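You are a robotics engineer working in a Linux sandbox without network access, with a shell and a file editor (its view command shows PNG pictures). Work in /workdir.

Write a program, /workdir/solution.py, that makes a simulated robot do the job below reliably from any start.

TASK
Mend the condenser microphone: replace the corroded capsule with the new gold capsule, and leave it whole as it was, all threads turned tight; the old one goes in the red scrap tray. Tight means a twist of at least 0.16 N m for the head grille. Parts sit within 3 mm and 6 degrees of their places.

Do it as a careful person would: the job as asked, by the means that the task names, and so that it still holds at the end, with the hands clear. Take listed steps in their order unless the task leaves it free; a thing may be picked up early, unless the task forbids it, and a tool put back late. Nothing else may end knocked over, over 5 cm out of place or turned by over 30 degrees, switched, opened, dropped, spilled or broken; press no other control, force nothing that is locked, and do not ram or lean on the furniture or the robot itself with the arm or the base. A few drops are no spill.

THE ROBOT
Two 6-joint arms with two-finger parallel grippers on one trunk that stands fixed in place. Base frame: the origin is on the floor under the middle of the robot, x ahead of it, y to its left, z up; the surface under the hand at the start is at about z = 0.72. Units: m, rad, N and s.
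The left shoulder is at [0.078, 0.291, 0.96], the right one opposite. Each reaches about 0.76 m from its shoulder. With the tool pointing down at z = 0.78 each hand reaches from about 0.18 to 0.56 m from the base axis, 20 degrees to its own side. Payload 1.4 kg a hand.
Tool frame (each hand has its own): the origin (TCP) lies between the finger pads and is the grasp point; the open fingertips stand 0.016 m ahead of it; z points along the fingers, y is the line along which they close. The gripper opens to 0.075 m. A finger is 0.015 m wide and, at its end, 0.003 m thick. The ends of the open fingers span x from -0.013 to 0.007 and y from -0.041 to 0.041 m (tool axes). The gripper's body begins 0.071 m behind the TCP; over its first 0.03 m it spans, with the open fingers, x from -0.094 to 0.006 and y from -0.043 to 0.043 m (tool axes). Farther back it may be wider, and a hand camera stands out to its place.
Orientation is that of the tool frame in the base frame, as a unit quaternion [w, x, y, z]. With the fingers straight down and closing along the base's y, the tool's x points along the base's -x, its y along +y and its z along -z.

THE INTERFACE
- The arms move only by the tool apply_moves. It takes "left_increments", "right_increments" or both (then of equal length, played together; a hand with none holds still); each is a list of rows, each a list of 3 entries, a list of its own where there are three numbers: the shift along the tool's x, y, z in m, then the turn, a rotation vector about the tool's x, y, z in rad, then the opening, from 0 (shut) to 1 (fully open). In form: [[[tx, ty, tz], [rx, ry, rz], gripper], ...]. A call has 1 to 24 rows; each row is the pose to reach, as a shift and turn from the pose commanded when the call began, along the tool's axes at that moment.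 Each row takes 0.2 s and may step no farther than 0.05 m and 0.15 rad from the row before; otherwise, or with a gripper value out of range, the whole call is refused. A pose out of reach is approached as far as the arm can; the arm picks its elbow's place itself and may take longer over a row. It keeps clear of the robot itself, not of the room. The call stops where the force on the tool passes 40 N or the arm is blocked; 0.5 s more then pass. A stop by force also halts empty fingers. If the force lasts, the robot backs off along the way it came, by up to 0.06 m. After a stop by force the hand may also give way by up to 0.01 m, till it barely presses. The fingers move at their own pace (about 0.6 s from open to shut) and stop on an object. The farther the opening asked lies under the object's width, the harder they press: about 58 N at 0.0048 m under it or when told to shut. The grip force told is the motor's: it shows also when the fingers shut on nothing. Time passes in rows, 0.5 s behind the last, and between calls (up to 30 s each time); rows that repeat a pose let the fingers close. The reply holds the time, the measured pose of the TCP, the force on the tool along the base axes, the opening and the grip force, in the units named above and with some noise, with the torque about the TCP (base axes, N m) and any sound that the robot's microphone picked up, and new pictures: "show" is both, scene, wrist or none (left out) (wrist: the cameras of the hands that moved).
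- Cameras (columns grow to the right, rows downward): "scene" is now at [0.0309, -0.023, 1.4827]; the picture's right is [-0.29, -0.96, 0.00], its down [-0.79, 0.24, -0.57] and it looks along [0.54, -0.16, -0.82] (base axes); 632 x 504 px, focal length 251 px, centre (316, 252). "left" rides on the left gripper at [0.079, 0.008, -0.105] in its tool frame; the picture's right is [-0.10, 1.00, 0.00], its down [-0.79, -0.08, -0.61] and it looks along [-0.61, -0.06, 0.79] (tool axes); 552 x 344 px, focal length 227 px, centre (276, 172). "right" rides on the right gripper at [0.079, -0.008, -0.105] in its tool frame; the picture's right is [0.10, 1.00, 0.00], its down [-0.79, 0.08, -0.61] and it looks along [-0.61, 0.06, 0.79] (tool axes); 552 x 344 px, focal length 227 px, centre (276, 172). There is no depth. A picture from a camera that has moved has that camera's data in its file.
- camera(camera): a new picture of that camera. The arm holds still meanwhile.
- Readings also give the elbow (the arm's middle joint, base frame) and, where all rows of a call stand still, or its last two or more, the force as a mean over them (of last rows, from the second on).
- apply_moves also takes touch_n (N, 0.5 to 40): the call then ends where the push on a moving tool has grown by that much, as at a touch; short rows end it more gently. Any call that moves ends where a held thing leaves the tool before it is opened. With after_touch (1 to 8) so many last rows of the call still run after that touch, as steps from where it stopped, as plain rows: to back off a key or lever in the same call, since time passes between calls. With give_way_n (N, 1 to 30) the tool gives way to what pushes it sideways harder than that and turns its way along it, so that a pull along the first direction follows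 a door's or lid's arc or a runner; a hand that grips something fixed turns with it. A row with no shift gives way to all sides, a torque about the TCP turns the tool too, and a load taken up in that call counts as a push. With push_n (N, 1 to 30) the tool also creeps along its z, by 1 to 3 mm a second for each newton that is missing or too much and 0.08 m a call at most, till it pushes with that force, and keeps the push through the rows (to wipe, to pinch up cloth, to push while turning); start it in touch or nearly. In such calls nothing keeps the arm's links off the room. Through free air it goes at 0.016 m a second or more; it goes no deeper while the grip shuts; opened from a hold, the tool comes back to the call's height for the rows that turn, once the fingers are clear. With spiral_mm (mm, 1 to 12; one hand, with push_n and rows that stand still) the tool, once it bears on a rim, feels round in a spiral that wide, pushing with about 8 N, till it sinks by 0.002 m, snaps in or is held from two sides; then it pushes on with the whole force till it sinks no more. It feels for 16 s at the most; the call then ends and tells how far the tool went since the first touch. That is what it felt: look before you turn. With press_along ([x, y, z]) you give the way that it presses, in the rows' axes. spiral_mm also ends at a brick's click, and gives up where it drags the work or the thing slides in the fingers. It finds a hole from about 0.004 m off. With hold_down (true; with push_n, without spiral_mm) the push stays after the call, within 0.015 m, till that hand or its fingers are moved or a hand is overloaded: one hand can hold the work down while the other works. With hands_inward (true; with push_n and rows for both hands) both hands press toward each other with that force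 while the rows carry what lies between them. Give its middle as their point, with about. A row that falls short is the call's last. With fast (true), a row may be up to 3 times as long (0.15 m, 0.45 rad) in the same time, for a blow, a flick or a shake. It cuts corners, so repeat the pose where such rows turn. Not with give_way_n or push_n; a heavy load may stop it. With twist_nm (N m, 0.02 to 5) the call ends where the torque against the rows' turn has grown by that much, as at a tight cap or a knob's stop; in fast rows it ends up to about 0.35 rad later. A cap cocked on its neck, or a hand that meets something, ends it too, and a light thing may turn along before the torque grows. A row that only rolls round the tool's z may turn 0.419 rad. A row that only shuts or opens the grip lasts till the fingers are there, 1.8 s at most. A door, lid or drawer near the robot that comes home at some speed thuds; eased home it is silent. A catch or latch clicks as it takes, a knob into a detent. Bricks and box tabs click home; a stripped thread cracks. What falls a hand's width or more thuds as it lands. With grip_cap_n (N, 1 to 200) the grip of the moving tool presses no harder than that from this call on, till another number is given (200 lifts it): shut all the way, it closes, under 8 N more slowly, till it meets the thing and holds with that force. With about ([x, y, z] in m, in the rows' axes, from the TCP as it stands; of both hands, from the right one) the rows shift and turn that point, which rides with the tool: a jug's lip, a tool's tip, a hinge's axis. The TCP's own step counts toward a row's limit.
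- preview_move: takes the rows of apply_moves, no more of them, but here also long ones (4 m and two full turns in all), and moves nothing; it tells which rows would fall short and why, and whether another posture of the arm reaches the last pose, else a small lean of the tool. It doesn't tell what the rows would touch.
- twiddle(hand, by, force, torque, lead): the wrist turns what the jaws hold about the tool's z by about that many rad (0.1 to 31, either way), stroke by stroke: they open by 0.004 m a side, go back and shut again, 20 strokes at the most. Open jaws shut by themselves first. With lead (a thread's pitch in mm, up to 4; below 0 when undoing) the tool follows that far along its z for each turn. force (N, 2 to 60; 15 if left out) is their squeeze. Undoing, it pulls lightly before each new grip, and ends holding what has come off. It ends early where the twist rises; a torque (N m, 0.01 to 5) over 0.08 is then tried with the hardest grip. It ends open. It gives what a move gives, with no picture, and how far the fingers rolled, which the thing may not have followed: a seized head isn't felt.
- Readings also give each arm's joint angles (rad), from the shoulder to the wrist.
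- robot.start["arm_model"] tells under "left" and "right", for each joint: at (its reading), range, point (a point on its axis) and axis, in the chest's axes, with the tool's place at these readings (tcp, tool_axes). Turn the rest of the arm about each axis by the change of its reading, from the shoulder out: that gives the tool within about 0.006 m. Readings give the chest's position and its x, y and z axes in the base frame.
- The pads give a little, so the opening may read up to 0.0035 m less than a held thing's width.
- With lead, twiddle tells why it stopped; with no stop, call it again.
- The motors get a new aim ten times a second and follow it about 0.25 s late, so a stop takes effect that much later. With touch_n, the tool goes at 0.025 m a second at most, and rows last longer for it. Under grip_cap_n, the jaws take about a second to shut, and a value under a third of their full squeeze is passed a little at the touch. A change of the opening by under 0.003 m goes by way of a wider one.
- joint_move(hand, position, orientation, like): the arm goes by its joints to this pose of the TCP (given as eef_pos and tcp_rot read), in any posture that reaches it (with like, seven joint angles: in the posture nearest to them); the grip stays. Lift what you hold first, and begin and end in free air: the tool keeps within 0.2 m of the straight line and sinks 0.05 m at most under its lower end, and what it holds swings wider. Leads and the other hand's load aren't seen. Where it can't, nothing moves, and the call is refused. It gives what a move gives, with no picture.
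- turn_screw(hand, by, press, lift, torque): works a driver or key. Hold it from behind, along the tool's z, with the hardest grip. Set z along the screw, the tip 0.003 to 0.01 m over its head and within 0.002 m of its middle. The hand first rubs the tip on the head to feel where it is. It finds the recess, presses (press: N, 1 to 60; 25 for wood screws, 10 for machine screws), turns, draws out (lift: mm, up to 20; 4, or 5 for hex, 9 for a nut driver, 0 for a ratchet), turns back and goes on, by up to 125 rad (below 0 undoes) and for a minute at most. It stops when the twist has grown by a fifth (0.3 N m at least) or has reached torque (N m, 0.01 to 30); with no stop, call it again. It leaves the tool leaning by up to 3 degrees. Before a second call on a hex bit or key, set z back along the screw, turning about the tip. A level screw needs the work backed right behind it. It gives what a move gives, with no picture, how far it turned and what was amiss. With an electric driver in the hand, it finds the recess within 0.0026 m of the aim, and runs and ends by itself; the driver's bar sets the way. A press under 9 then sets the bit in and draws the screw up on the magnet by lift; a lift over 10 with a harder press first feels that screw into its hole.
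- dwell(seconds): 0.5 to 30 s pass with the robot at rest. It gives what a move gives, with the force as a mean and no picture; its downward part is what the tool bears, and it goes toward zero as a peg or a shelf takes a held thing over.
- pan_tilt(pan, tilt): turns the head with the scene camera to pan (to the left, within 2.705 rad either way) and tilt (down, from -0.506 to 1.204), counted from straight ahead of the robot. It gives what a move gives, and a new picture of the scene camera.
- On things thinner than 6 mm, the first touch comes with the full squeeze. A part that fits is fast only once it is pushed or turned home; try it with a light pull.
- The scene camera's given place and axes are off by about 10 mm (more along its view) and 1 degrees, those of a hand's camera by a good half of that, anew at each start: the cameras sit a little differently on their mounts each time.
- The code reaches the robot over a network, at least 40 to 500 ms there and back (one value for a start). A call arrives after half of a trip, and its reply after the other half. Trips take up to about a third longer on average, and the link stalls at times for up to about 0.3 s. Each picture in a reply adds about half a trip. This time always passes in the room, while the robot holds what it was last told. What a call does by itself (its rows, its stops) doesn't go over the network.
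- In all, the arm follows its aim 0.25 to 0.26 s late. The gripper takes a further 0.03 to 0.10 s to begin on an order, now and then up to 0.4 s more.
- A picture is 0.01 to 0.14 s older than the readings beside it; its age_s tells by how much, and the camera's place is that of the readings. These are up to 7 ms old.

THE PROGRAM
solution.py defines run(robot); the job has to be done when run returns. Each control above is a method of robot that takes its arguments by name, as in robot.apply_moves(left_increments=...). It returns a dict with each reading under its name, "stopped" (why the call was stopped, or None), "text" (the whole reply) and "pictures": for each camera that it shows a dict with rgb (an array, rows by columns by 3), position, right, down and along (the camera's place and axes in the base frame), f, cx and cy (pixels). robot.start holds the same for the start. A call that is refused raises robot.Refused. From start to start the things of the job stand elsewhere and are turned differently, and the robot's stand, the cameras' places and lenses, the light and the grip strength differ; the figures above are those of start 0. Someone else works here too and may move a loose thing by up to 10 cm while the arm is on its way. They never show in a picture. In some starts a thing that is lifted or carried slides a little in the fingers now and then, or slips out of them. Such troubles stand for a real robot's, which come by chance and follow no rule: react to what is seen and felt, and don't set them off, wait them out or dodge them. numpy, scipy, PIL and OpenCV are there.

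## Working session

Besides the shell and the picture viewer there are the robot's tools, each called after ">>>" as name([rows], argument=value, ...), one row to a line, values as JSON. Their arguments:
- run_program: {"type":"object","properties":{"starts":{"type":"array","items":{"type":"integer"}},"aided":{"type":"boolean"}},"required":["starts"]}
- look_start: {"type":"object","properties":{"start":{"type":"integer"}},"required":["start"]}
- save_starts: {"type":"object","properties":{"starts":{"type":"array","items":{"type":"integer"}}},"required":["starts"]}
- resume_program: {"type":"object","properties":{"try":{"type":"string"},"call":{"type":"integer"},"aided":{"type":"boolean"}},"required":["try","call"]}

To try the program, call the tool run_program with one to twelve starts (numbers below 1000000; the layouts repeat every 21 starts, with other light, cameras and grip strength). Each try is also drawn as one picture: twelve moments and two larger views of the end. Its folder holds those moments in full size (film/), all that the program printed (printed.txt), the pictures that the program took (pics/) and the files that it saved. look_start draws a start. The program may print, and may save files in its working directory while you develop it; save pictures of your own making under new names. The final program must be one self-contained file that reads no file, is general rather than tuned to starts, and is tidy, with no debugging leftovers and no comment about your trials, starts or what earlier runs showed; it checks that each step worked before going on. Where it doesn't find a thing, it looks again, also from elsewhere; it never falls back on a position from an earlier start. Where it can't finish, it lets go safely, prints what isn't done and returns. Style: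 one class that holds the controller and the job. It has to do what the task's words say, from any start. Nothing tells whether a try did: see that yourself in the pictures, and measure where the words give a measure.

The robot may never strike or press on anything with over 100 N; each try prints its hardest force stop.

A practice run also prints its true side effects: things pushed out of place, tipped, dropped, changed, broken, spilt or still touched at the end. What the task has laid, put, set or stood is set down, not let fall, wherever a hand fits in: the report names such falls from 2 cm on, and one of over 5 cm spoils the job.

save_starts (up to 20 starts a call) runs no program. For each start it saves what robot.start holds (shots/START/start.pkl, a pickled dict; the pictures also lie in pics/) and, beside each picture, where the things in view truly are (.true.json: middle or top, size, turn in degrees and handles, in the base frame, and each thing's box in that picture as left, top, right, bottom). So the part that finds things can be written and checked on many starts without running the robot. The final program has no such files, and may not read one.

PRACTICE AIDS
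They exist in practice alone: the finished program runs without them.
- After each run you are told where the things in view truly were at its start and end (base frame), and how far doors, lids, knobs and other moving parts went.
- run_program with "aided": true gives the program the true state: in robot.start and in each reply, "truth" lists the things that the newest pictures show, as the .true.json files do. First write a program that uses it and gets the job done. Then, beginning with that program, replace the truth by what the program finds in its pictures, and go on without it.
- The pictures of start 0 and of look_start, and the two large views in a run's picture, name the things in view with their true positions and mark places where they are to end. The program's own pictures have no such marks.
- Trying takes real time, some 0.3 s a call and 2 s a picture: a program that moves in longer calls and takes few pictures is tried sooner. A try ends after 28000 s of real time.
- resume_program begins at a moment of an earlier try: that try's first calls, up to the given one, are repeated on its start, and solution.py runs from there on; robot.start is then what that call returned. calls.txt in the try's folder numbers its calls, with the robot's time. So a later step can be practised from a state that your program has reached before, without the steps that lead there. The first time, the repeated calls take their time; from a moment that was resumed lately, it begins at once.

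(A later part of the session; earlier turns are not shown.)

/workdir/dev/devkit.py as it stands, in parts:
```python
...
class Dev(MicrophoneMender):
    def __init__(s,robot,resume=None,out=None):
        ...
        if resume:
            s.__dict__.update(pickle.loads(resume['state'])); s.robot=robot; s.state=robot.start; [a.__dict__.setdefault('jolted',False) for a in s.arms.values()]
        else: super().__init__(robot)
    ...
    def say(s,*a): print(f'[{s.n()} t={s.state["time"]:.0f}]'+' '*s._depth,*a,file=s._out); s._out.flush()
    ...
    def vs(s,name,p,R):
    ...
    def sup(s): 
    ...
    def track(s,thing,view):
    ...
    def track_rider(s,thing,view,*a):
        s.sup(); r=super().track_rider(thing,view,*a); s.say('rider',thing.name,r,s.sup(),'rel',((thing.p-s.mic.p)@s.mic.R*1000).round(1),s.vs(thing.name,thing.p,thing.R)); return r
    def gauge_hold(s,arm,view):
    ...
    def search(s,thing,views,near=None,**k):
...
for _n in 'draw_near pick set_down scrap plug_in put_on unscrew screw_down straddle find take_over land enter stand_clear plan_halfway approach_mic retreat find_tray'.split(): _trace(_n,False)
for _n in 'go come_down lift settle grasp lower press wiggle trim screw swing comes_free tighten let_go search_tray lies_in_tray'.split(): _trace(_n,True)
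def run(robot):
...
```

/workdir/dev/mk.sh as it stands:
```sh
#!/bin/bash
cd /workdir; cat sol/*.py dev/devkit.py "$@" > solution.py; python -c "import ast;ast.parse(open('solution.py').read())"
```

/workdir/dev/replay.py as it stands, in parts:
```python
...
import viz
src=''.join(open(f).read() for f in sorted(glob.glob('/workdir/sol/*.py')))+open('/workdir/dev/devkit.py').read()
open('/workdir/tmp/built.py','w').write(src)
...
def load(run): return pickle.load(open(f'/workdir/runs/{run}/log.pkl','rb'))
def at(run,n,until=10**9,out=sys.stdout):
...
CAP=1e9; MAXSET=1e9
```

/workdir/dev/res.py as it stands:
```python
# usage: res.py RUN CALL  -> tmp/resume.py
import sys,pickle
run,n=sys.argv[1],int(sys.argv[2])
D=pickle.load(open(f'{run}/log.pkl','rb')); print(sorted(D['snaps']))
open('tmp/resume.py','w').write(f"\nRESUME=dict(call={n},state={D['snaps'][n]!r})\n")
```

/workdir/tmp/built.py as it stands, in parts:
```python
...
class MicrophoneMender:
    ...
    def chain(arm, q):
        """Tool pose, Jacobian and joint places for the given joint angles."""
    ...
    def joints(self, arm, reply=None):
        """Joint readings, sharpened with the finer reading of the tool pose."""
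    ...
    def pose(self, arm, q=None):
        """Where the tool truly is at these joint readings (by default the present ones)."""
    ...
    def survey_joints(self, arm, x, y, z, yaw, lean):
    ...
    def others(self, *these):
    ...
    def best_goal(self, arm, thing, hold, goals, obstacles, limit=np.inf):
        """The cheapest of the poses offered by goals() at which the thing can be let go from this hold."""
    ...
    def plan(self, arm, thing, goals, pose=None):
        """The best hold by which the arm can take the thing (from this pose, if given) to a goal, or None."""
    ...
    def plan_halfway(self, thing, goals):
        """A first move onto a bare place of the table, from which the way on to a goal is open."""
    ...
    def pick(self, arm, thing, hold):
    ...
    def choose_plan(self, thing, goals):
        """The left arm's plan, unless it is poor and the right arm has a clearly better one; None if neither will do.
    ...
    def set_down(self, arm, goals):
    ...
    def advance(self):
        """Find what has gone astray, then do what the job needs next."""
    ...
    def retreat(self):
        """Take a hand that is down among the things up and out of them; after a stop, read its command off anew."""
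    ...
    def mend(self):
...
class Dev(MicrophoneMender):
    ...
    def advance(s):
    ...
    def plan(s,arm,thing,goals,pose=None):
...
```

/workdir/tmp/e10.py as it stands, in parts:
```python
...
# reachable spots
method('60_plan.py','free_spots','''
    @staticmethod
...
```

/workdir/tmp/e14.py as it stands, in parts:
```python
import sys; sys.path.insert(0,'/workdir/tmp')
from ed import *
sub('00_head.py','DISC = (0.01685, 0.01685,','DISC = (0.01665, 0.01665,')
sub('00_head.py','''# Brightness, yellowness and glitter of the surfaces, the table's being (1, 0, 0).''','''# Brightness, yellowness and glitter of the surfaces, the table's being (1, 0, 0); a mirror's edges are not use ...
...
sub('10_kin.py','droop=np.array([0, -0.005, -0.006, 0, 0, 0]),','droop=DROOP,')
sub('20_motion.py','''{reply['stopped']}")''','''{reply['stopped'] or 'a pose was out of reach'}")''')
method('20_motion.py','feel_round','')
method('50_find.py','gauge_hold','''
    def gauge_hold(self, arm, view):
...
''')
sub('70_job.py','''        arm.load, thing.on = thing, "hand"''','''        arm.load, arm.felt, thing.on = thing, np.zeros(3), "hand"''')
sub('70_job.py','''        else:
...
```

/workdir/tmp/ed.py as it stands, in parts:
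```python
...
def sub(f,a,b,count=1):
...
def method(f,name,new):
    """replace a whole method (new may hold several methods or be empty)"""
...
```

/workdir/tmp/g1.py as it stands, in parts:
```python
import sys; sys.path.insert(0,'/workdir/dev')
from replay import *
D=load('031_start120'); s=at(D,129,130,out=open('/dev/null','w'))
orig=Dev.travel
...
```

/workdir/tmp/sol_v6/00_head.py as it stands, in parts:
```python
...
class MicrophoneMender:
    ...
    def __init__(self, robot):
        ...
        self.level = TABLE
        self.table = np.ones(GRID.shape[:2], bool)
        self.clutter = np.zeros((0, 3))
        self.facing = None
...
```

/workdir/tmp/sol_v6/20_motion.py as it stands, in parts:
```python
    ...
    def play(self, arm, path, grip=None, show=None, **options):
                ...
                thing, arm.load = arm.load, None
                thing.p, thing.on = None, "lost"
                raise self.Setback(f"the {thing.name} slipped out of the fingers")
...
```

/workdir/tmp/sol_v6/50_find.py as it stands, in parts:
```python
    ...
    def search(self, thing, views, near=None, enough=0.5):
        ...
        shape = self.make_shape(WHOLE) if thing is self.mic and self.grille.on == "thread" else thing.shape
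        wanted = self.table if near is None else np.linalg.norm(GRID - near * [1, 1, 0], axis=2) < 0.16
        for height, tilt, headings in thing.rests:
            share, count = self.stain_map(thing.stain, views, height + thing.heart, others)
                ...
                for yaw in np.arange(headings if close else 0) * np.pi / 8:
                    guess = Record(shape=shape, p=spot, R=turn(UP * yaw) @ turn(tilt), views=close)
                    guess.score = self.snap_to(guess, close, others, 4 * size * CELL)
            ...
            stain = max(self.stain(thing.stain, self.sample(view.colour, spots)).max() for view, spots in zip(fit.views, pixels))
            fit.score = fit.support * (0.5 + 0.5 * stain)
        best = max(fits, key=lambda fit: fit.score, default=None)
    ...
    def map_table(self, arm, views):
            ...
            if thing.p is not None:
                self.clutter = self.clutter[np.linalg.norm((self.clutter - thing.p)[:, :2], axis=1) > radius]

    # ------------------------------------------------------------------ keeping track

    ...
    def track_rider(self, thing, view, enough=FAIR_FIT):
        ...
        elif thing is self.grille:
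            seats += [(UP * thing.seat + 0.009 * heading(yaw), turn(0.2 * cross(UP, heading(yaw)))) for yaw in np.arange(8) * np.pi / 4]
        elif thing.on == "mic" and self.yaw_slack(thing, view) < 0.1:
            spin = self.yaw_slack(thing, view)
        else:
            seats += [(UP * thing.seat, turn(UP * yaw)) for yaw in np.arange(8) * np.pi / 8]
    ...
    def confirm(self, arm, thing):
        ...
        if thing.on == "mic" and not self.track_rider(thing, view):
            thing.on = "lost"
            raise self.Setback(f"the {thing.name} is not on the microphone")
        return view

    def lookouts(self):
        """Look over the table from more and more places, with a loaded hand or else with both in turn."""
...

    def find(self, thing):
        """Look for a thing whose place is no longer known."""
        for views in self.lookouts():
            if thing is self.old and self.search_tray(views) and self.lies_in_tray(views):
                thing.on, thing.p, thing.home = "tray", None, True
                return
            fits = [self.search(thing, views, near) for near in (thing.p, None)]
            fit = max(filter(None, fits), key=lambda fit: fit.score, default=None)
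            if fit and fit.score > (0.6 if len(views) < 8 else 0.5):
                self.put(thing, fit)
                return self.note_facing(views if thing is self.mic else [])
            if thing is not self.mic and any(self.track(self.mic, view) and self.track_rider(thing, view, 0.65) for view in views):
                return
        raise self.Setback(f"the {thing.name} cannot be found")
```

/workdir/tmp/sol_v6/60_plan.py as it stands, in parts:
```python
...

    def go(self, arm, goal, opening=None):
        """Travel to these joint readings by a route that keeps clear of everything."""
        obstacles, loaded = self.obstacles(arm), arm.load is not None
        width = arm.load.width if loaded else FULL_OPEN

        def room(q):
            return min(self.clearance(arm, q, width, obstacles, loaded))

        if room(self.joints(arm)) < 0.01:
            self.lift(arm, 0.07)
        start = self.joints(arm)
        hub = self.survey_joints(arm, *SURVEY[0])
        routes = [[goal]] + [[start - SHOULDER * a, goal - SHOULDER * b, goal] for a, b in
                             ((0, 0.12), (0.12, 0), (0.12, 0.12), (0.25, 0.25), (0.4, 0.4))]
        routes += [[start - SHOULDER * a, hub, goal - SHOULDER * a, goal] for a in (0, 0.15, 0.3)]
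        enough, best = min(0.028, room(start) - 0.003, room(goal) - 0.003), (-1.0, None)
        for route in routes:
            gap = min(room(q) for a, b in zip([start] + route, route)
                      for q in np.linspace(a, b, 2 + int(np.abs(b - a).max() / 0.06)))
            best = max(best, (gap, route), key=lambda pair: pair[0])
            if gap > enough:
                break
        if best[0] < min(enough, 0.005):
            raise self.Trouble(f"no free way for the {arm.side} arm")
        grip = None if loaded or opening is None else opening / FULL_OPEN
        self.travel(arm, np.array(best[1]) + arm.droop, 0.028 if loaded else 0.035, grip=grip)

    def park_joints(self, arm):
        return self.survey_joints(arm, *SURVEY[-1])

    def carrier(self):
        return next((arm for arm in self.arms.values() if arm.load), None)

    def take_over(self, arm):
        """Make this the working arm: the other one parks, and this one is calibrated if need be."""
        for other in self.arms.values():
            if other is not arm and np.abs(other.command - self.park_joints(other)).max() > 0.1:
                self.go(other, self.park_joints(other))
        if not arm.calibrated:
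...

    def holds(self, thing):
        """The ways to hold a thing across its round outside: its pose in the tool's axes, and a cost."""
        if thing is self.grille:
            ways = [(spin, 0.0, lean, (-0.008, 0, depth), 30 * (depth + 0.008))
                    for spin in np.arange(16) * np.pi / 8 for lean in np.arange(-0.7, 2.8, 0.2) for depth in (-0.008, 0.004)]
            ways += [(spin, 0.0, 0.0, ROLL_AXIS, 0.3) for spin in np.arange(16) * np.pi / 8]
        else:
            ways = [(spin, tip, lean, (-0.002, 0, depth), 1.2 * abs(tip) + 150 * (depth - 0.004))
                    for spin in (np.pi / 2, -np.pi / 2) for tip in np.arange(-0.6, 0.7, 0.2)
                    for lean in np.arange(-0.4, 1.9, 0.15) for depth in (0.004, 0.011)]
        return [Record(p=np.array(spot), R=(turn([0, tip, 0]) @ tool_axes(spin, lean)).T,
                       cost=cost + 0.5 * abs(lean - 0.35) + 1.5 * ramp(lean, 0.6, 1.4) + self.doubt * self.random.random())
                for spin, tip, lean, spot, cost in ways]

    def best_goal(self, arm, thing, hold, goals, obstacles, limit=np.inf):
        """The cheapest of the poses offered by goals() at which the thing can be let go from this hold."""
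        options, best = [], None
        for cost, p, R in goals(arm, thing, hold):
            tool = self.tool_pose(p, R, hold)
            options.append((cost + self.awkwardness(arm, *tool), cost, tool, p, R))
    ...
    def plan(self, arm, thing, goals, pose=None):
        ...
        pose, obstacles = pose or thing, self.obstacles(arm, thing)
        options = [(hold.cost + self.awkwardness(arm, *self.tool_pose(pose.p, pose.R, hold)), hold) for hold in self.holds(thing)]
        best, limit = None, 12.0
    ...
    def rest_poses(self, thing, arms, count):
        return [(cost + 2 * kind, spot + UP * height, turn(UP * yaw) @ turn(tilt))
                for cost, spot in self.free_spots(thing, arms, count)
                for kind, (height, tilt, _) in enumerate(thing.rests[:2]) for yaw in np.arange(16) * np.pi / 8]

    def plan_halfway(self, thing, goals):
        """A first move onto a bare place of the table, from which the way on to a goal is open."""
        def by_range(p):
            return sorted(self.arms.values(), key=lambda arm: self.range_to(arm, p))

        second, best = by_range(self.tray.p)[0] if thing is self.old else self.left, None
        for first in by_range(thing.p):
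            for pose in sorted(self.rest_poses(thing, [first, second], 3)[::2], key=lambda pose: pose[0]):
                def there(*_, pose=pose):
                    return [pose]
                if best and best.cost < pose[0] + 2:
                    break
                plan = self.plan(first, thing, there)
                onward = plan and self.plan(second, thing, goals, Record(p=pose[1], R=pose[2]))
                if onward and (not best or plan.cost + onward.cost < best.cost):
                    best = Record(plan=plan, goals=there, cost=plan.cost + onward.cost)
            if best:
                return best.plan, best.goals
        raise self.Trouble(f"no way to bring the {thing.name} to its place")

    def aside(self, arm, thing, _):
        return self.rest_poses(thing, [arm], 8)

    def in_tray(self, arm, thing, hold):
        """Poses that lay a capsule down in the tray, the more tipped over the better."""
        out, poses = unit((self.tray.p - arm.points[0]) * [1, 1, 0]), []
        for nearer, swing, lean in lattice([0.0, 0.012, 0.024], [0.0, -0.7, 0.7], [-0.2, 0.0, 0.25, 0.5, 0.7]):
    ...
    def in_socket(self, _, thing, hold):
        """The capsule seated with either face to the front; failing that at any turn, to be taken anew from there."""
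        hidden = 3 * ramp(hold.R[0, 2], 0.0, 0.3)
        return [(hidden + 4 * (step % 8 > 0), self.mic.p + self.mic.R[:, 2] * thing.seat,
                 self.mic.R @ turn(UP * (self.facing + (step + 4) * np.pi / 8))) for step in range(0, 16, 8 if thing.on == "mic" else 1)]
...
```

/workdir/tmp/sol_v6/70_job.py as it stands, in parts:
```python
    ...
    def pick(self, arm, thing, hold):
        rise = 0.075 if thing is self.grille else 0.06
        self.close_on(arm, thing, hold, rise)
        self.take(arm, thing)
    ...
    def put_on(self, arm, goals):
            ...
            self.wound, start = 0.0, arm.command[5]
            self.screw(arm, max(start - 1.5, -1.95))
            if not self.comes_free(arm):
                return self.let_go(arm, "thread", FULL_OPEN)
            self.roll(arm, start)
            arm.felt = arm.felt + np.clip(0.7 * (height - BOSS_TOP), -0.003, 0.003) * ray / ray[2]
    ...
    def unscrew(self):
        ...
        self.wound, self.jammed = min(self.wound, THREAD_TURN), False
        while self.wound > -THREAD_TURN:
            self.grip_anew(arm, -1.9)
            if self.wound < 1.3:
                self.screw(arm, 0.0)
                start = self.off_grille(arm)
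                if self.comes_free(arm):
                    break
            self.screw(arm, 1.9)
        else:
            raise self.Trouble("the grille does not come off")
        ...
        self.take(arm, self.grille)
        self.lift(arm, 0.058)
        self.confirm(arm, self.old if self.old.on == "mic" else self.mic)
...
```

```bash
cd /workdir; cat > tmp/e15.py <<'E'
import sys; sys.path.insert(0,'/workdir/tmp')
from ed import *
# ---- routes
method('60_plan.py','go','''
    def go(self, arm, goal, opening=None):
        """Travel to these joint readings by a route that keeps well clear of everything; tight ends are glided."""
        obstacles, loaded = self.obstacles(arm), arm.load is not None
        width = arm.load.width if loaded else opening or FULL_OPEN

        def room(q):
            return min(self.clearance(arm, q, width, obstacles, loaded))

        def way_to_room(q):
            ways = []
            for upward in (False, True):
                path = self.way_out(arm, q, 0.12, upward=upward)
                rooms = np.minimum([room(spot) for spot in path], 0.022)
                ways.append((rooms[:rooms.argmax() + 1].min() + rooms.max(), path[:rooms.argmax() + 1]))
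            return max(ways, key=lambda way: way[0])[1]

        leave, arrive = way_to_room(self.joints(arm)), way_to_room(goal)[::-1]
        start, end, hub = leave[-1], arrive[0], self.survey_joints(arm, *SURVEY[0])
        routes = [[end]] + [[start - SHOULDER * a, end - SHOULDER * b, end] for a, b in
                            ((0, 0.12), (0.12, 0), (0.12, 0.12), (0.25, 0.25), (0.4, 0.4))]
        routes += [[start - SHOULDER * a, hub, end - SHOULDER * a, end] for a in (0, 0.15, 0.3)]
        enough, best = min(0.028, room(start) - 0.002, room(end) - 0.002), (-1.0, None)
        for route in routes:
            gap = min(room(q) for a, b in zip([start] + route, route)
                      for q in np.linspace(a, b, 2 + int(np.abs(b - a).max() / 0.04)))
            best = max(best, (gap, route), key=lambda pair: pair[0])
            if gap > enough:
                break
        if best[0] < 0.012:
            raise self.Setback(f"there is no free way for the {arm.side} arm")
        if len(leave) > 1:
            self.glide(arm, leave[1:])
        grip = None if loaded or opening is None else opening / FULL_OPEN
        self.travel(arm, np.array(best[1]) + arm.droop, 0.028 if loaded else 0.035, grip=grip)
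        if len(arrive) > 1:
            self.glide(arm, arrive)
''')
# ---- holds
method('60_plan.py','holds','''
    def holds(self, thing):
        """The ways to hold a thing: its pose in the tool's axes, its width there and a cost.

        A capsule is held by its rim, unless it stands on that."""
        if thing is self.grille:
            ways = [(spin, 0.0, lean, (-0.008, 0, depth), 0.05, 30 * (depth + 0.008))
                    for spin in np.arange(16) * np.pi / 8 for lean in np.arange(-0.7, 2.8, 0.2) for depth in (-0.008, 0.004)]
            ways += [(spin, 0.0, 0.0, ROLL_AXIS, 0.05, 0.3) for spin in np.arange(16) * np.pi / 8]
        else:
            ways = [(spin, tip, lean, (-0.002, 0, depth), 0.0325, 1.2 * abs(tip) + 150 * (depth - 0.004))
                    for spin in (np.pi / 2, -np.pi / 2) for tip in np.arange(-0.6, 0.7, 0.2)
                    for lean in np.arange(-0.4, 1.9, 0.15) for depth in (0.004, 0.011)]
            ways += [(spin, -np.copysign(1.21, -thing.R[2, 0]), lean, (0, 0, 0.006), 0.0075, 1.0) for spin in (0, np.pi)
                     for lean in np.arange(-0.45, 1.0, 0.15) if abs(thing.R[2, 0]) > 0.7]
        return [Record(p=np.array(spot), R=(turn([0, tip, 0]) @ tool_axes(spin, lean)).T, width=width,
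                       cost=cost + 0.5 * abs(lean - 0.35) + 1.5 * ramp(lean, 0.6, 1.4) + self.doubt * self.random.random())
                for spin, tip, lean, spot, width, cost in ways]
''')
sub('60_plan.py','for hold in self.holds(thing)]','for hold in self.holds(thing, pose)]')
sub('60_plan.py','def holds(self, thing):','def holds(self, thing, pose):')
sub('60_plan.py','-np.copysign(1.21, -thing.R[2, 0])','np.copysign(1.21, pose.R[2, 0])')
sub('60_plan.py','if abs(thing.R[2, 0]) > 0.7]','if abs(pose.R[2, 0]) > 0.7]')
sub('60_plan.py','''        raise self.Trouble(f"no way to bring the {thing.name} to its place")''','''        thing.on = "lost"
        raise self.Setback(f"there is no way to bring the {thing.name} to its place")''')
method('60_plan.py','aside','''
    def aside(self, arm, thing, _):
        """Poses on bare places of the table, or just over them for a thing that has slid up between the fingers."""
        return [(cost + 800 * rise, p + UP * rise, R) for cost, p, R in self.rest_poses(thing, [arm], 8)
                for rise in ((0, 0.005, 0.01) if thing.on == "hand" else (0,))]
''')
sub('60_plan.py','''        hidden = 3 * ramp(hold.R[0, 2], 0.0, 0.3)
''','''        if abs(hold.R[1, 1]) > 0.7:
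            return []
        hidden = 3 * ramp(hold.R[0, 2], 0.0, 0.3)
''')
sub('70_job.py','''        rise = 0.075 if thing is self.grille else 0.06
''','''        rise, thing.width = 0.075 if thing is self.grille else 0.06, hold.width
''')
# ---- slips
sub('20_motion.py','''thing.p, thing.on = None, "lost"''','''thing.p, thing.on = self.pose(arm)[0] * [1, 1, 0] + UP * self.level, "lost"''')
# ---- search
sub('50_find.py','''        wanted = self.table if near is None else np.linalg.norm(GRID - near * [1, 1, 0], axis=2) < 0.16
''','''        odds = np.where(self.bare | (thing is self.gold), 1.0, 0.6)
        wanted = odds * (np.min([self.range_to(arm, GRID) for arm in self.arms.values()], axis=0) < 0.6)
        wanted *= self.table if near is None else np.linalg.norm((GRID - near)[..., :2], axis=2) < 0.16
        if thing is not self.mic:
            wanted *= np.linalg.norm((GRID - self.mic.p)[..., :2], axis=2) > 0.048
''')
sub('50_find.py','R=turn(UP * yaw) @ turn(tilt), views=close)','R=turn(UP * yaw) @ turn(tilt), views=close, odds=odds[peak])')
sub('50_find.py','fit.score = fit.support * (0.5 + 0.5 * stain)','fit.score = fit.support * (1 + stain) * (1 + fit.odds) / 4')
sub('00_head.py','''        self.table = np.ones(GRID.shape[:2], bool)
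''','''        self.table = self.bare = np.ones(GRID.shape[:2], bool)
''')
sub('50_find.py','''[:, :2], axis=1) > radius]
''','''[:, :2], axis=1) > radius]
        self.bare = cKDTree(self.clutter[:, :2]).query(GRID[..., :2])[0] > 0.008
''')
sub('50_find.py','''for yaw in np.arange(8) * np.pi / 4]
''','''for yaw in np.arange(8) * np.pi / 4]
            if thing.on == "mic":
                seats.insert(0, ((thing.p - self.mic.p) @ self.mic.R, self.mic.R.T @ thing.R))
''')
method('50_find.py','lookouts','''
    def overlook(self, arm, spot):
        """Joint readings for a close look at a spot of the table, or None."""
        out, obstacles = unit((spot - arm.points[0]) * [1, 1, 0]), self.obstacles(arm)
        for back in np.arange(0.04, 0.25, 0.04):
            p = (spot - back * out) * [1, 1, 0] + UP * (self.level + 0.215)
            stance = self.stance(arm, p, tool_axes(bearing(out), 0.08 + 3 * back), FULL_OPEN, obstacles)
            if stance:
                return stance.q
        return None

    def lookouts(self, spot=None):
        """Look over the table from more and more places, first at the spot; with a loaded hand, or else with both in turn."""
        arms = sorted(self.arms.values(), key=lambda arm: (not arm.calibrated, spot is not None and self.range_to(arm, spot)))
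        for arm in [self.carrier()] if self.carrier() else arms:
            self.take_over(arm)
            views, batches = [], [[self.survey_joints(arm, *place) for place in batch] for batch in LOOKOUTS]
            for batch in batches if spot is None else [[self.overlook(arm, spot)]] + batches:
                for q in (q for q in batch if q is not None):
                    self.go(arm, q, FULL_OPEN)
                    views.append(self.look(arm))
                if views:
                    yield views
''')
method('50_find.py','find','''
    def find(self, thing):
        """Look for a thing whose place is no longer known: on the microphone, in the tray and on the table."""
        could_ride = thing is self.grille or (thing is not self.mic and not self.riders(self.mic))
        for views in self.lookouts(thing.p):
            if could_ride and any(self.track(self.mic, view) and self.track_rider(thing, view, 0.65) for view in views[-3:]):
                return
            if thing is self.old and self.search_tray(views) and self.lies_in_tray(views):
                thing.on, thing.p, thing.home = "tray", None, True
                return
            fits = [self.search(thing, views, near) for near in (thing.p, None)]
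            fit = max(filter(None, fits), key=lambda fit: fit.score, default=None)
            if fit and fit.score > np.interp(len(views), [1, 4, 7, 9], [0.66, 0.6, 0.6, 0.5]):
                self.put(thing, fit)
                return self.note_facing(views if thing is self.mic else [])
        raise self.Setback(f"the {thing.name} cannot be found")
''')
# ---- thread
method('70_job.py','comes_free','''
    def comes_free(self, arm, force):
        """Pull the grille straight up, by the shoulder and the wrist, with about this force; tell whether it follows."""
        self.relax(arm)
        rest, height = arm.command, self.off_grille(arm)[2]
        _, R, J, _ = self.chain(arm, rest)
        way, foot = np.zeros(6), R @ (ROLL_AXIS + [0, 0, 0.033])
        way[[1, 3]] = np.linalg.lstsq((J[:3] + cross(J[3:].T, foot).T)[:, [1, 3]], UP, rcond=None)[0]
        spring = STIFFNESS[1] * way[1] ** 2
        for pull in np.arange(1, 13) * max(1.2 / spring, 0.0025):
            self.play(arm, [rest + FRICTION * np.sign(way) + way * pull] * 2)
            rise = self.off_grille(arm)[2] - height
            if rise > 0.009:
                return True
            if (pull - rise) * spring > force:
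                break
        self.play(arm, [rest] * 2)
        return False
''')
sub('70_job.py','''        while self.wound > -THREAD_TURN:
            self.grip_anew(arm, -1.9)
            if self.wound < 1.3:
                self.screw(arm, 0.0)
                start = self.off_grille(arm)
                if self.comes_free(arm):
                    break
            self.screw(arm, 1.9)
        else:''','''        for stroke in range(12):
            self.grip_anew(arm, -1.9)
            guard = dict(twist_nm=TIGHT) if stroke and self.wound < 5 else {}
            if self.wound < 1.3:
                self.screw(arm, 0.0, **guard)
                start = self.off_grille(arm)
                if self.comes_free(arm, 6.5):
                    break
            self.screw(arm, 1.9, **guard)
        else:''')
sub('70_job.py','''            self.screw(arm, max(start - 1.5, -1.95))
            if not self.comes_free(arm):
                return self.let_go(arm, "thread", FULL_OPEN)
''','''            binds = self.screw(arm, max(start - 1.5, -1.95), twist_nm=TIGHT)["stopped"]
            if not self.comes_free(arm, 6.5 if binds else 4.5):
                return self.let_go(arm, "thread", FULL_OPEN)
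''')
sub('70_job.py','self.lift(arm, 0.058)','self.lift(arm, 0.066 - (self.off_grille(arm) - start)[2])')
E
python tmp/e15.py; python - <<'E'
p='/workdir/dev/devkit.py'; s=open(p).read()
s=s.replace("r=super().track_rider(thing,view,*a); s.say('rider',thing.name,r,s.sup(),'rel',((thing.p-s.mic.p)@s.mic.R*1000).round(1),s.vs(thing.name,thing.p,thing.R)); return r",
"r=super().track_rider(thing,view,*a); s.say('rider',thing.name,r,s.sup(),*(('rel',((thing.p-s.mic.p)@s.mic.R*1000).round(1),s.vs(thing.name,thing.p,thing.R)) if r else ())); return r")
s=s.replace("[a.__dict__.setdefault('jolted',False) for a in s.arms.values()]","s.__dict__.setdefault('bare',cKDTree(s.clutter[:,:2]).query(GRID[...,:2])[0]>0.008)")
open(p,'w').write(s)
E
python tmp/g1.py | tail -32
```

```text
corners [[-0.65 -0.13  1.92  1.24  1.45 -0.64]
 [ 0.39  0.47  1.79  0.13  1.65  0.44]
 [ 0.39  0.59  1.79  0.13  1.65  0.44]]
[0.259 0.454 0.977] [0.035 0.248]
[0.281 0.451 0.972] [0.035 0.242]
[0.303 0.445 0.966] [0.035 0.236]
[0.325 0.437 0.961] [0.035 0.23 ]
[0.347 0.427 0.955] [0.035 0.224]
[0.368 0.415 0.949] [0.035 0.218]
[0.389 0.401 0.943] [0.035 0.213]
[0.41  0.385 0.938] [0.035 0.207]
[0.429 0.366 0.932] [0.035 0.202]
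[0.447 0.346 0.926] [0.035 0.197]
[0.464 0.324 0.921] [0.035 0.192]
[0.479 0.299 0.915] [0.035 0.187]
[0.493 0.274 0.91 ] [0.035 0.181]
[0.504 0.247 0.904] [0.035 0.174]
[0.514 0.218 0.899] [0.035 0.168]
[0.522 0.188 0.894] [0.035 0.162]
[0.527 0.157 0.889] [0.035 0.156]
[0.53  0.126 0.885] [0.035 0.15 ]
[0.529 0.104 0.871] [0.035 0.136]
[0.523 0.107 0.839] [0.019 0.104]
[0.519 0.109 0.823] [0.013 0.088]
[0.5264 0.1899 0.7159] [0.5816 0.0934 0.7458]
```

```bash
cd /workdir; python dev/res.py runs/031_start120 134; cat > tmp/x20.py <<'E'
MAXSET=3; CAP=1200
def experiment(s):
    s.advance()
    s.say('DONE',s.gold.on,s.gold.p,s.gold.R)
E
dev/mk.sh tmp/resume.py tmp/x20.py
```

```text
[14, 69, 77, 95, 129, 134, 142]
```

>>> resume_program(try="031_start120", call=134, aided=true)

```text
start 120: the program ran to its end; ended at 401 s after 2 calls; force stops 0; side effects: none; picture: runs/032_start120/film.png
truly, at the start (base frame, m): microphone body middle [0.542, 0.181, 0.777], turned -103.0 degrees; gold capsule middle [0.567, 0.092, 0.744], turned -96.0 degrees; head grille middle [0.542, 0.181, 0.852], turned -103.0 degrees; red scrap tray top [0.56, -0.256, 0.724], turned -69.0 degrees; red scrap tray middle [0.56, -0.256, 0.732], turned -69.0 degrees
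truly, at the end (base frame, m): microphone body middle [0.583, 0.113, 0.754], turned -151.0 degrees; gold capsule middle [0.537, -0.016, 0.735], turned -107.0 degrees; head grille middle [0.367, 0.141, 0.753], turned 3.0 degrees; corroded capsule middle [0.572, -0.253, 0.732], turned 95.0 degrees; red scrap tray top [0.56, -0.256, 0.724], turned -69.0 degrees; capsule holder middle [0.553, 0.293, 0.729], turned -91.0 degrees; yellow jack plug middle [0.708, 0.339, 0.727], turned 180.0 degrees; microphone leaflet middle [0.847, 0.015, 0.853], turned -103.0 degrees; yellow jack plug middle [0.743, 0.339, 0.727], turned 180.0 degrees; green jack plug middle [0.775, 0.339, 0.727], turned 180.0 degrees; red scrap tray middle [0.56, -0.256, 0.732], turned -69.0 degrees; green jack plug middle [0.81, 0.339, 0.727], turned 180.0 degrees
EXC nce
    self.bring(self.gold, self.in_socket, self.plug_in)
    ~~~~~~~~~~^^^^^^^^^^^^^^^^^^^^^^^^^^^^^^^^^^^^^^^^^
  File "solution.py", line 1335, in bring
    (plan, goals), finish = self.plan_halfway(thing, goals), self.set_down
                            ~~~~~~~~~~~~~~~~~^^^^^^^^^^^^^^
  File "solution.py", line 1792, in g
    try: r=f(s,*a,**k)
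           ~^^^^^^^^^^
  File "solution.py", line 1216, in plan_halfway
    raise self.Setback(f"there is no way to bring the {thing.name} to its place")
<run_path>.MicrophoneMender.Setback: there is no way to bring the gold capsule to its place
```

```bash
cd /workdir; cat > tmp/g3.py <<'E'
import sys; sys.path.insert(0,'/workdir/dev')
from replay import *
D=load('031_start109'); print(sorted(D['snaps']))
k=sorted(D['snaps'])[3]
rng=np.random.default_rng(1)
for i in range(10):
    s=at(D,k,out=open('/dev/null','w'))
    th=s.gold if i%2 else s.old
    while True:
        p=np.array([rng.uniform(.33,.5),rng.uniform(-.05,.35),s.level+0.01685])
        if min(np.linalg.norm((o.p-p)[:2]) for o in s.others(th))>0.08: break
    yaw=rng.uniform(-3.14,3.14); th.p,th.R,th.on=p,turn(UP*yaw)@turn([0,1.21,0]),'table'
    goals=s.in_socket if th is s.gold else s.in_tray
    t=time.time(); plan=s.choose_plan(th,goals); kind='direct'
    if plan is None:
        try: plan,_=s.plan_halfway(th,goals); kind='half'
        except s.Trouble: kind='NONE'
    print(th.name,p.round(2),round(np.degrees(yaw)),kind,plan and (plan.arm.side,round(plan.cost,1),plan.hold.width,plan.hold.R[:,2].round(2)),round(time.time()-t,1))
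E
python tmp/g3.py
```

```text
[14, 54, 62, 79, 104, 130, 182]
corroded capsule [0.42 0.33 0.73] -128 direct ('left', np.float64(2.2), 0.0075, array([ 0.79, -0.  , -0.61])) 1.0
gold capsule [0.49 0.07 0.73] -28 NONE None 50.9
corroded capsule [0.47 0.11 0.73] 18 direct ('left', np.float64(2.7), 0.0075, array([-0.94,  0.  , -0.35])) 1.2
gold capsule [0.33 0.25 0.73] 14 NONE None 29.9
corroded capsule [0.39 0.27 0.73] -71 direct ('left', np.float64(2.4), 0.0075, array([-0.97,  0.  ,  0.24])) 0.6
gold capsule [0.5  0.33 0.73] 81 NONE None 38.4
corroded capsule [0.36 0.34 0.73] 6 direct ('left', np.float64(1.8), 0.0075, array([-1.  ,  0.  ,  0.09])) 0.4
gold capsule [ 0.49 -0.03  0.73] 10 NONE None 44.3
corroded capsule [0.44 0.29 0.73] 33 direct ('left', np.float64(2.2), 0.0075, array([-0.98,  0.  , -0.21])) 0.8
gold capsule [0.37 0.29 0.73] 3 half ('left', np.float64(3.2), 0.0075, array([-0.79,  0.  , -0.61])) 19.6
```

```bash
cd /workdir; grep ADVANCE runs/031_start109/dev.txt | cut -c1-150; cat > tmp/g3.py <<'E'
import sys; sys.path.insert(0,'/workdir/dev')
from replay import *
D=load('031_start109'); print(sorted(D['snaps']))
k=79
rng=np.random.default_rng(1)
for i in range(12):
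    s=at(D,k,out=open('/dev/null','w'))
    th=s.gold
    while True:
        p=np.array([rng.uniform(.33,.5),rng.uniform(-.05,.35),s.level+0.01685])
        if min(np.linalg.norm((o.p-p)[:2]) for o in s.others(th))>0.08: break
    yaw=rng.uniform(-3.14,3.14); th.p,th.R,th.on=p,turn(UP*yaw)@turn([0,1.21,0]),'table'
    out=[]
    for arm in s.arms.values():
        t=time.time(); poses=s.rest_poses(th,[arm],3)
        plan=s.plan(arm,th,lambda *a:poses)
        out.append(plan and (plan.arm.side,round(plan.cost,1),plan.hold.width,plan.hold.R[:,2].round(2),round(time.time()-t,1)))
    print(p.round(2),round(np.degrees(yaw)),out)
E
python tmp/g3.py
```

```text
[14 t=41] == ADVANCE [('micr', 'table', False), ('gril', 'thread', False), ('corr', 'mic', False), ('gold', 'table', False)] cpu 14
[54 t=154] == ADVANCE [('micr', 'table', False), ('gril', 'hand', False), ('corr', 'mic', False), ('gold', 'table', False)] cpu 16
[62 t=170] == ADVANCE [('micr', 'table', False), ('gril', 'table', False), ('corr', 'mic', False), ('gold', 'table', False)] cpu 17
[79 t=202] == ADVANCE [('micr', 'table', False), ('gril', 'table', False), ('corr', 'tray', True), ('gold', 'table', False)] cpu 20
[104 t=264] == ADVANCE [('micr', 'table', False), ('gril', 'table', False), ('corr', 'tray', True), ('gold', 'mic', np.True_)] cpu 23
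[130 t=320] == ADVANCE [('micr', 'table', False), ('gril', 'thread', False), ('corr', 'tray', True), ('gold', 'mic', np.True_)] cpu 27
[14, 54, 62, 79, 104, 130, 182]
[0.42 0.33 0.73] -128 [('left', np.float64(3.1), 0.0075, array([ 0.57, -0.  , -0.82]), 0.9), None]
[0.49 0.07 0.73] -28 [None, None]
[0.47 0.11 0.73] 18 [None, None]
[0.33 0.25 0.73] 14 [None, None]
[0.39 0.27 0.73] -71 [None, None]
[0.5  0.33 0.73] 81 [None, None]
[0.36 0.34 0.73] 6 [('left', np.float64(3.0), 0.0075, array([-0.69,  0.  , -0.72]), 0.6), None]
[ 0.49 -0.03  0.73] 10 [None, None]
[0.44 0.29 0.73] 33 [('left', np.float64(3.2), 0.0075, array([-0.79,  0.  , -0.61]), 0.9), None]
[0.37 0.29 0.73] 3 [('left', np.float64(3.1), 0.0075, array([-0.79,  0.  , -0.61]), 0.7), None]
[0.36 0.28 0.73] 66 [('left', np.float64(3.2), 0.0075, array([-0.69,  0.  , -0.72]), 0.4), None]
[0.46 0.03 0.73] 109 [None, None]
```

```bash
cd /workdir; cat > tmp/e16.py <<'E'
import sys; sys.path.insert(0,'/workdir/tmp')
from ed import *
method('60_plan.py','plan_halfway','''
    def plan_halfway(self, thing, goals):
        """A first move onto a bare place of the table: one from which the way on to a goal is open, or else any."""
        def by_range(p):
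            return sorted(self.arms.values(), key=lambda arm: self.range_to(arm, p))

        second, best = by_range(self.tray.p)[0] if thing is self.old else self.left, None
        anywhere = list(filter(None, [self.plan(arm, thing, self.aside) for arm in by_range(thing.p)]))
        if not anywhere:
            thing.on = "lost"
            raise self.Setback(f"there is no way to take hold of the {thing.name}")
        for first in (plan.arm for plan in anywhere):
            for pose in sorted(self.rest_poses(thing, [first, second], 3)[::2], key=lambda pose: pose[0]):
                def there(*_, pose=pose):
                    return [pose]
                if best and best.cost < pose[0] + 2:
                    break
                plan = self.plan(first, thing, there)
                onward = plan and self.plan(second, thing, goals, Record(p=pose[1], R=pose[2]))
                if onward and (not best or plan.cost + onward.cost < best.cost):
                    best = Record(plan=plan, goals=there, cost=plan.cost + onward.cost)
            if best:
                return best.plan, best.goals
        return anywhere[0], self.aside
''')
method('60_plan.py','aside','''
    def aside(self, arm, thing, hold):
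        """Poses on bare places of the table, or just over them for a thing that has slid up between the fingers.

        A capsule taken by its faces may also be stood on its rim again, with its stem toward the arm."""
        poses = self.rest_poses(thing, [arm], 8)
        if thing is not self.grille and abs(hold.R[1, 1]) > 0.7:
            height, tilt, _ = thing.rests[2]
            poses += [(cost + 3, spot + UP * height, turn(UP * bearing(spot - arm.points[0])) @ turn(np.multiply(tilt, side)) @ flip)
                      for cost, spot in self.free_spots(thing, [arm], 2) for side, flip in ((1, np.eye(3)), (1, np.diag([-1, -1, 1])))]
        return [(cost + 800 * rise, p + UP * rise, R) for cost, p, R in poses
                for rise in ((0, 0.005, 0.01) if thing.on == "hand" else (0,))]
''')
sub('60_plan.py','''turn(np.multiply(tilt, side)) @ flip)
                      for cost, spot in self.free_spots(thing, [arm], 2) for side, flip in ((1, np.eye(3)), (1, np.diag([-1, -1, 1])))]''','''turn(tilt))
                      for cost, spot in self.free_spots(thing, [arm], 2)]''')
sub('60_plan.py','np.copysign(1.21, pose.R[2, 0])','-thing.rests[2][1][1]')
sub('60_plan.py','if abs(pose.R[2, 0]) > 0.7]','if pose.R[2, 0] < -0.7]')
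E
python tmp/e16.py; grep -n "def free_spots" -A3 sol/60_plan.py; cat > tmp/g3.py <<'E'
import sys; sys.path.insert(0,'/workdir/dev')
from replay import *
D=load('031_start109'); print(sorted(D['snaps']))
k=79
rng=np.random.default_rng(1)
for i in range(12):
    s=at(D,k,out=open('/dev/null','w'))
    th=s.gold
    while True:
        p=np.array([rng.uniform(.33,.5),rng.uniform(-.05,.35),s.level+0.01685])
        if min(np.linalg.norm((o.p-p)[:2]) for o in s.others(th))>0.08: break
    yaw=rng.uniform(-3.14,3.14); th.p,th.R,th.on=p,turn(UP*yaw)@turn([0,1.21,0]),'table'
    out=[]
    for arm in s.arms.values():
        t=time.time()
        plan=s.plan(arm,th,s.aside)
        out.append(plan and (plan.arm.side,round(plan.cost,1),plan.hold.width,plan.hold.R[:,2].round(2),round(time.time()-t,1)))
    print(p.round(2),round(np.degrees(yaw)),out)
E
python tmp/g3.py
```

```text
169:    def free_spots(self, thing, arms, count):
170-        """Bare places of the table, each with a cost, that these arms reach and that leave room round the other things."""
171-        spots = GRID[::5, ::5][ndimage.binary_erosion(self.table, iterations=15)[::5, ::5]] + UP * self.level
172-        points = self.obstacles(self.left, thing).data
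[14, 54, 62, 79, 104, 130, 182]
[0.42 0.33 0.73] -128 [('left', np.float64(3.1), 0.0075, array([ 0.57, -0.  , -0.82]), 1.4), None]
[0.49 0.07 0.73] -28 [('left', np.float64(6.1), 0.0075, array([-0.98,  0.  , -0.21]), 0.8), None]
[0.47 0.11 0.73] 18 [('left', np.float64(5.7), 0.0075, array([-0.87,  0.  , -0.49]), 1.0), None]
[0.33 0.25 0.73] 14 [('left', np.float64(6.9), 0.0075, array([-1.  ,  0.  , -0.06]), 0.4), None]
[0.39 0.27 0.73] -71 [('left', np.float64(6.0), 0.0075, array([-0.97,  0.  ,  0.24]), 0.6), None]
[0.5  0.33 0.73] 81 [None, None]
[0.36 0.34 0.73] 6 [('left', np.float64(3.0), 0.0075, array([-0.69,  0.  , -0.72]), 0.6), None]
[ 0.49 -0.03  0.73] 10 [('left', np.float64(5.4), 0.0075, array([-1.  ,  0.  ,  0.09]), 0.3), ('right', np.float64(5.0), 0.0075, array([-1.  ,  0.  , -0.06]), 0.6)]
[0.44 0.29 0.73] 33 [('left', np.float64(3.2), 0.0075, array([-0.79,  0.  , -0.61]), 0.9), None]
[0.37 0.29 0.73] 3 [('left', np.float64(3.1), 0.0075, array([-0.79,  0.  , -0.61]), 0.8), None]
[0.36 0.28 0.73] 66 [('left', np.float64(3.2), 0.0075, array([-0.69,  0.  , -0.72]), 1.0), None]
[0.46 0.03 0.73] 109 [None, ('right', np.float64(5.3), 0.0075, array([-1.  ,  0.  , -0.06]), 0.9)]
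```

```bash
cd /workdir; python dev/res.py runs/031_start109 79; cat > tmp/x20.py <<'E'
MAXSET=4; CAP=1200
def experiment(s):
    g=s.gold; arm=s.left
    pose=(0,np.array([0.39,0.2,s.level+0.01685]),turn(UP*-1.3)@turn([0,1.21,0]))
    spots=s.free_spots(g,[arm],3)
    goals=lambda *a:[(c,p+UP*0.01685,turn(UP*y)@turn([0,1.21,0])) for c,p in spots for y in (-1.6,1.2,2.5)]
    goals.__name__='x'
    s.holds=lambda t,p:[Record(p=np.array([0,0,0.006]),R=tool_axes(sp,l).T,width=0.0075,cost=0) for sp in (0,np.pi) for l in np.arange(-0.6,1.2,0.15)]
    plan=s.plan(arm,g,goals); del s.holds
    s.pick(arm,g,plan.hold); s.set_down(arm,goals)
    s.retreat(); g.on='lost'
    s.mend()
E
dev/mk.sh tmp/resume.py tmp/x20.py
```

```text
[14, 54, 62, 79, 104, 130, 182]
```

>>> resume_program(try="031_start109", call=79, aided=true)

```text
start 109: the program ran to its end; ended at 202 s after 0 calls; force stops 0; side effects: none; picture: runs/033_start109/film.png
truly, at the start (base frame, m): microphone body middle [0.416, 0.192, 0.777], turned -97.0 degrees; gold capsule middle [0.588, 0.145, 0.744], turned 66.0 degrees; head grille middle [0.416, 0.192, 0.852], turned -97.0 degrees; red scrap tray top [0.518, -0.158, 0.724], turned -74.0 degrees; capsule holder middle [0.55, 0.323, 0.729], turned -94.0 degrees; red scrap tray middle [0.518, -0.158, 0.732], turned -74.0 degrees
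truly, at the end (base frame, m): microphone body middle [0.417, 0.193, 0.777], turned -96.0 degrees; gold capsule middle [0.588, 0.145, 0.744], turned 66.0 degrees; head grille middle [0.385, 0.027, 0.753], turned -15.0 degrees; corroded capsule middle [0.513, -0.15, 0.732], turned -134.0 degrees; red scrap tray top [0.518, -0.157, 0.724], turned -74.0 degrees; red scrap tray middle [0.518, -0.157, 0.732], turned -74.0 degrees; microphone leaflet middle [0.835, 0.042, 0.853], turned -70.0 degrees
EXC Traceback (most recent call last):
  File "solution.py", line 1818, in run
    try: experiment(s)
         ~~~~~~~~~~^^^
  File "solution.py", line 1833, in experiment
    s.pick(arm,g,plan.hold); s.set_down(arm,goals)
                 ^^^^^^^^^
AttributeError: 'NoneType' object has no attribute 'hold'
```

```bash
cd /workdir; cat > tmp/x20.py <<'E'
MAXSET=4; CAP=1200
def faceplan(s):
    g=s.gold; arm=s.left
    spots=s.free_spots(g,[arm],3)
    goals=lambda *a:[(c,p+UP*0.01685,turn(UP*y)@turn([0,1.21,0])) for c,p in spots for y in (-1.6,-2.2,1.2,2.5)]
    goals.__name__='x'
    s.holds=lambda t,p:[Record(p=np.array([0,0,0.006]),R=tool_axes(sp,l).T,width=0.0075,cost=0) for sp in (0,np.pi) for l in np.arange(-0.6,1.2,0.15)]
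    plan=s.plan(arm,g,goals); del s.holds
    return plan,goals
def standing(s):
    spots=s.free_spots(s.gold,[s.left],1)
    goals=lambda *a:[(c,p+UP*0.0317,turn(UP*y)) for c,p in spots for y in (-0.4,2.74)]
    goals.__name__='y'
    return s.plan(s.left,s.gold,goals),goals
def experiment(s):
    g=s.gold; arm=s.left
    plan,goals=standing(s)
    s.pick(arm,g,plan.hold); s.set_down(arm,goals)
    plan,goals=faceplan(s)
    s.pick(arm,g,plan.hold); s.set_down(arm,goals)
    s.retreat(); g.on='lost'
    s.mend()
E
cat > tmp/g4.py <<'E'
import sys; sys.path.insert(0,'/workdir/dev')
from replay import *
exec(open('/workdir/tmp/x20.py').read())
s=at('031_start109',79)
plan,goals=standing(s); print(plan and plan.cost)
g=s.best_goal(s.left,s.gold,plan.hold,goals,s.obstacles(s.left,s.gold)); s.gold.p,s.gold.R=g.p,g.R; print(g.p)
plan,goals=faceplan(s); print(plan and plan.cost)
E
python tmp/g4.py; dev/mk.sh tmp/resume.py tmp/x20.py
```

```text
[79 t=202] plan left gold capsule y (np.float64(2.22), array([-0.002,  0.   ,  0.004]), array([-0.34,  0.  , -0.94])) 0.6s
2.220797568103422
[0.38   0.34   0.7476]
[79 t=202] plan left gold capsule x (np.float64(1.77), array([0.   , 0.   , 0.006]), array([ 0.43,  0.  , -0.9 ])) 0.1s
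1.773922921503274
```

>>> resume_program(try="031_start109", call=79, aided=true)

```text
start 109: the program ran to its end; ended at 582 s after 162 calls; force stops 0; side effects: none; picture: runs/034_start109/film.png
truly, at the start (base frame, m): microphone body middle [0.416, 0.192, 0.777], turned -97.0 degrees; gold capsule middle [0.588, 0.145, 0.744], turned 66.0 degrees; head grille middle [0.416, 0.192, 0.852], turned -97.0 degrees; red scrap tray top [0.518, -0.158, 0.724], turned -74.0 degrees; capsule holder middle [0.55, 0.323, 0.729], turned -94.0 degrees; red scrap tray middle [0.518, -0.158, 0.732], turned -74.0 degrees
truly, at the end (base frame, m): microphone body middle [0.418, 0.19, 0.777], turned -100.0 degrees; head grille middle [0.418, 0.19, 0.852], turned -32.0 degrees; corroded capsule middle [0.513, -0.15, 0.732], turned -134.0 degrees; red scrap tray top [0.518, -0.157, 0.724], turned -74.0 degrees; capsule holder middle [0.55, 0.323, 0.729], turned -94.0 degrees
The corroded capsule is in the scrap tray.
The gold capsule is seated.
The grille is screwed back on tight.
```

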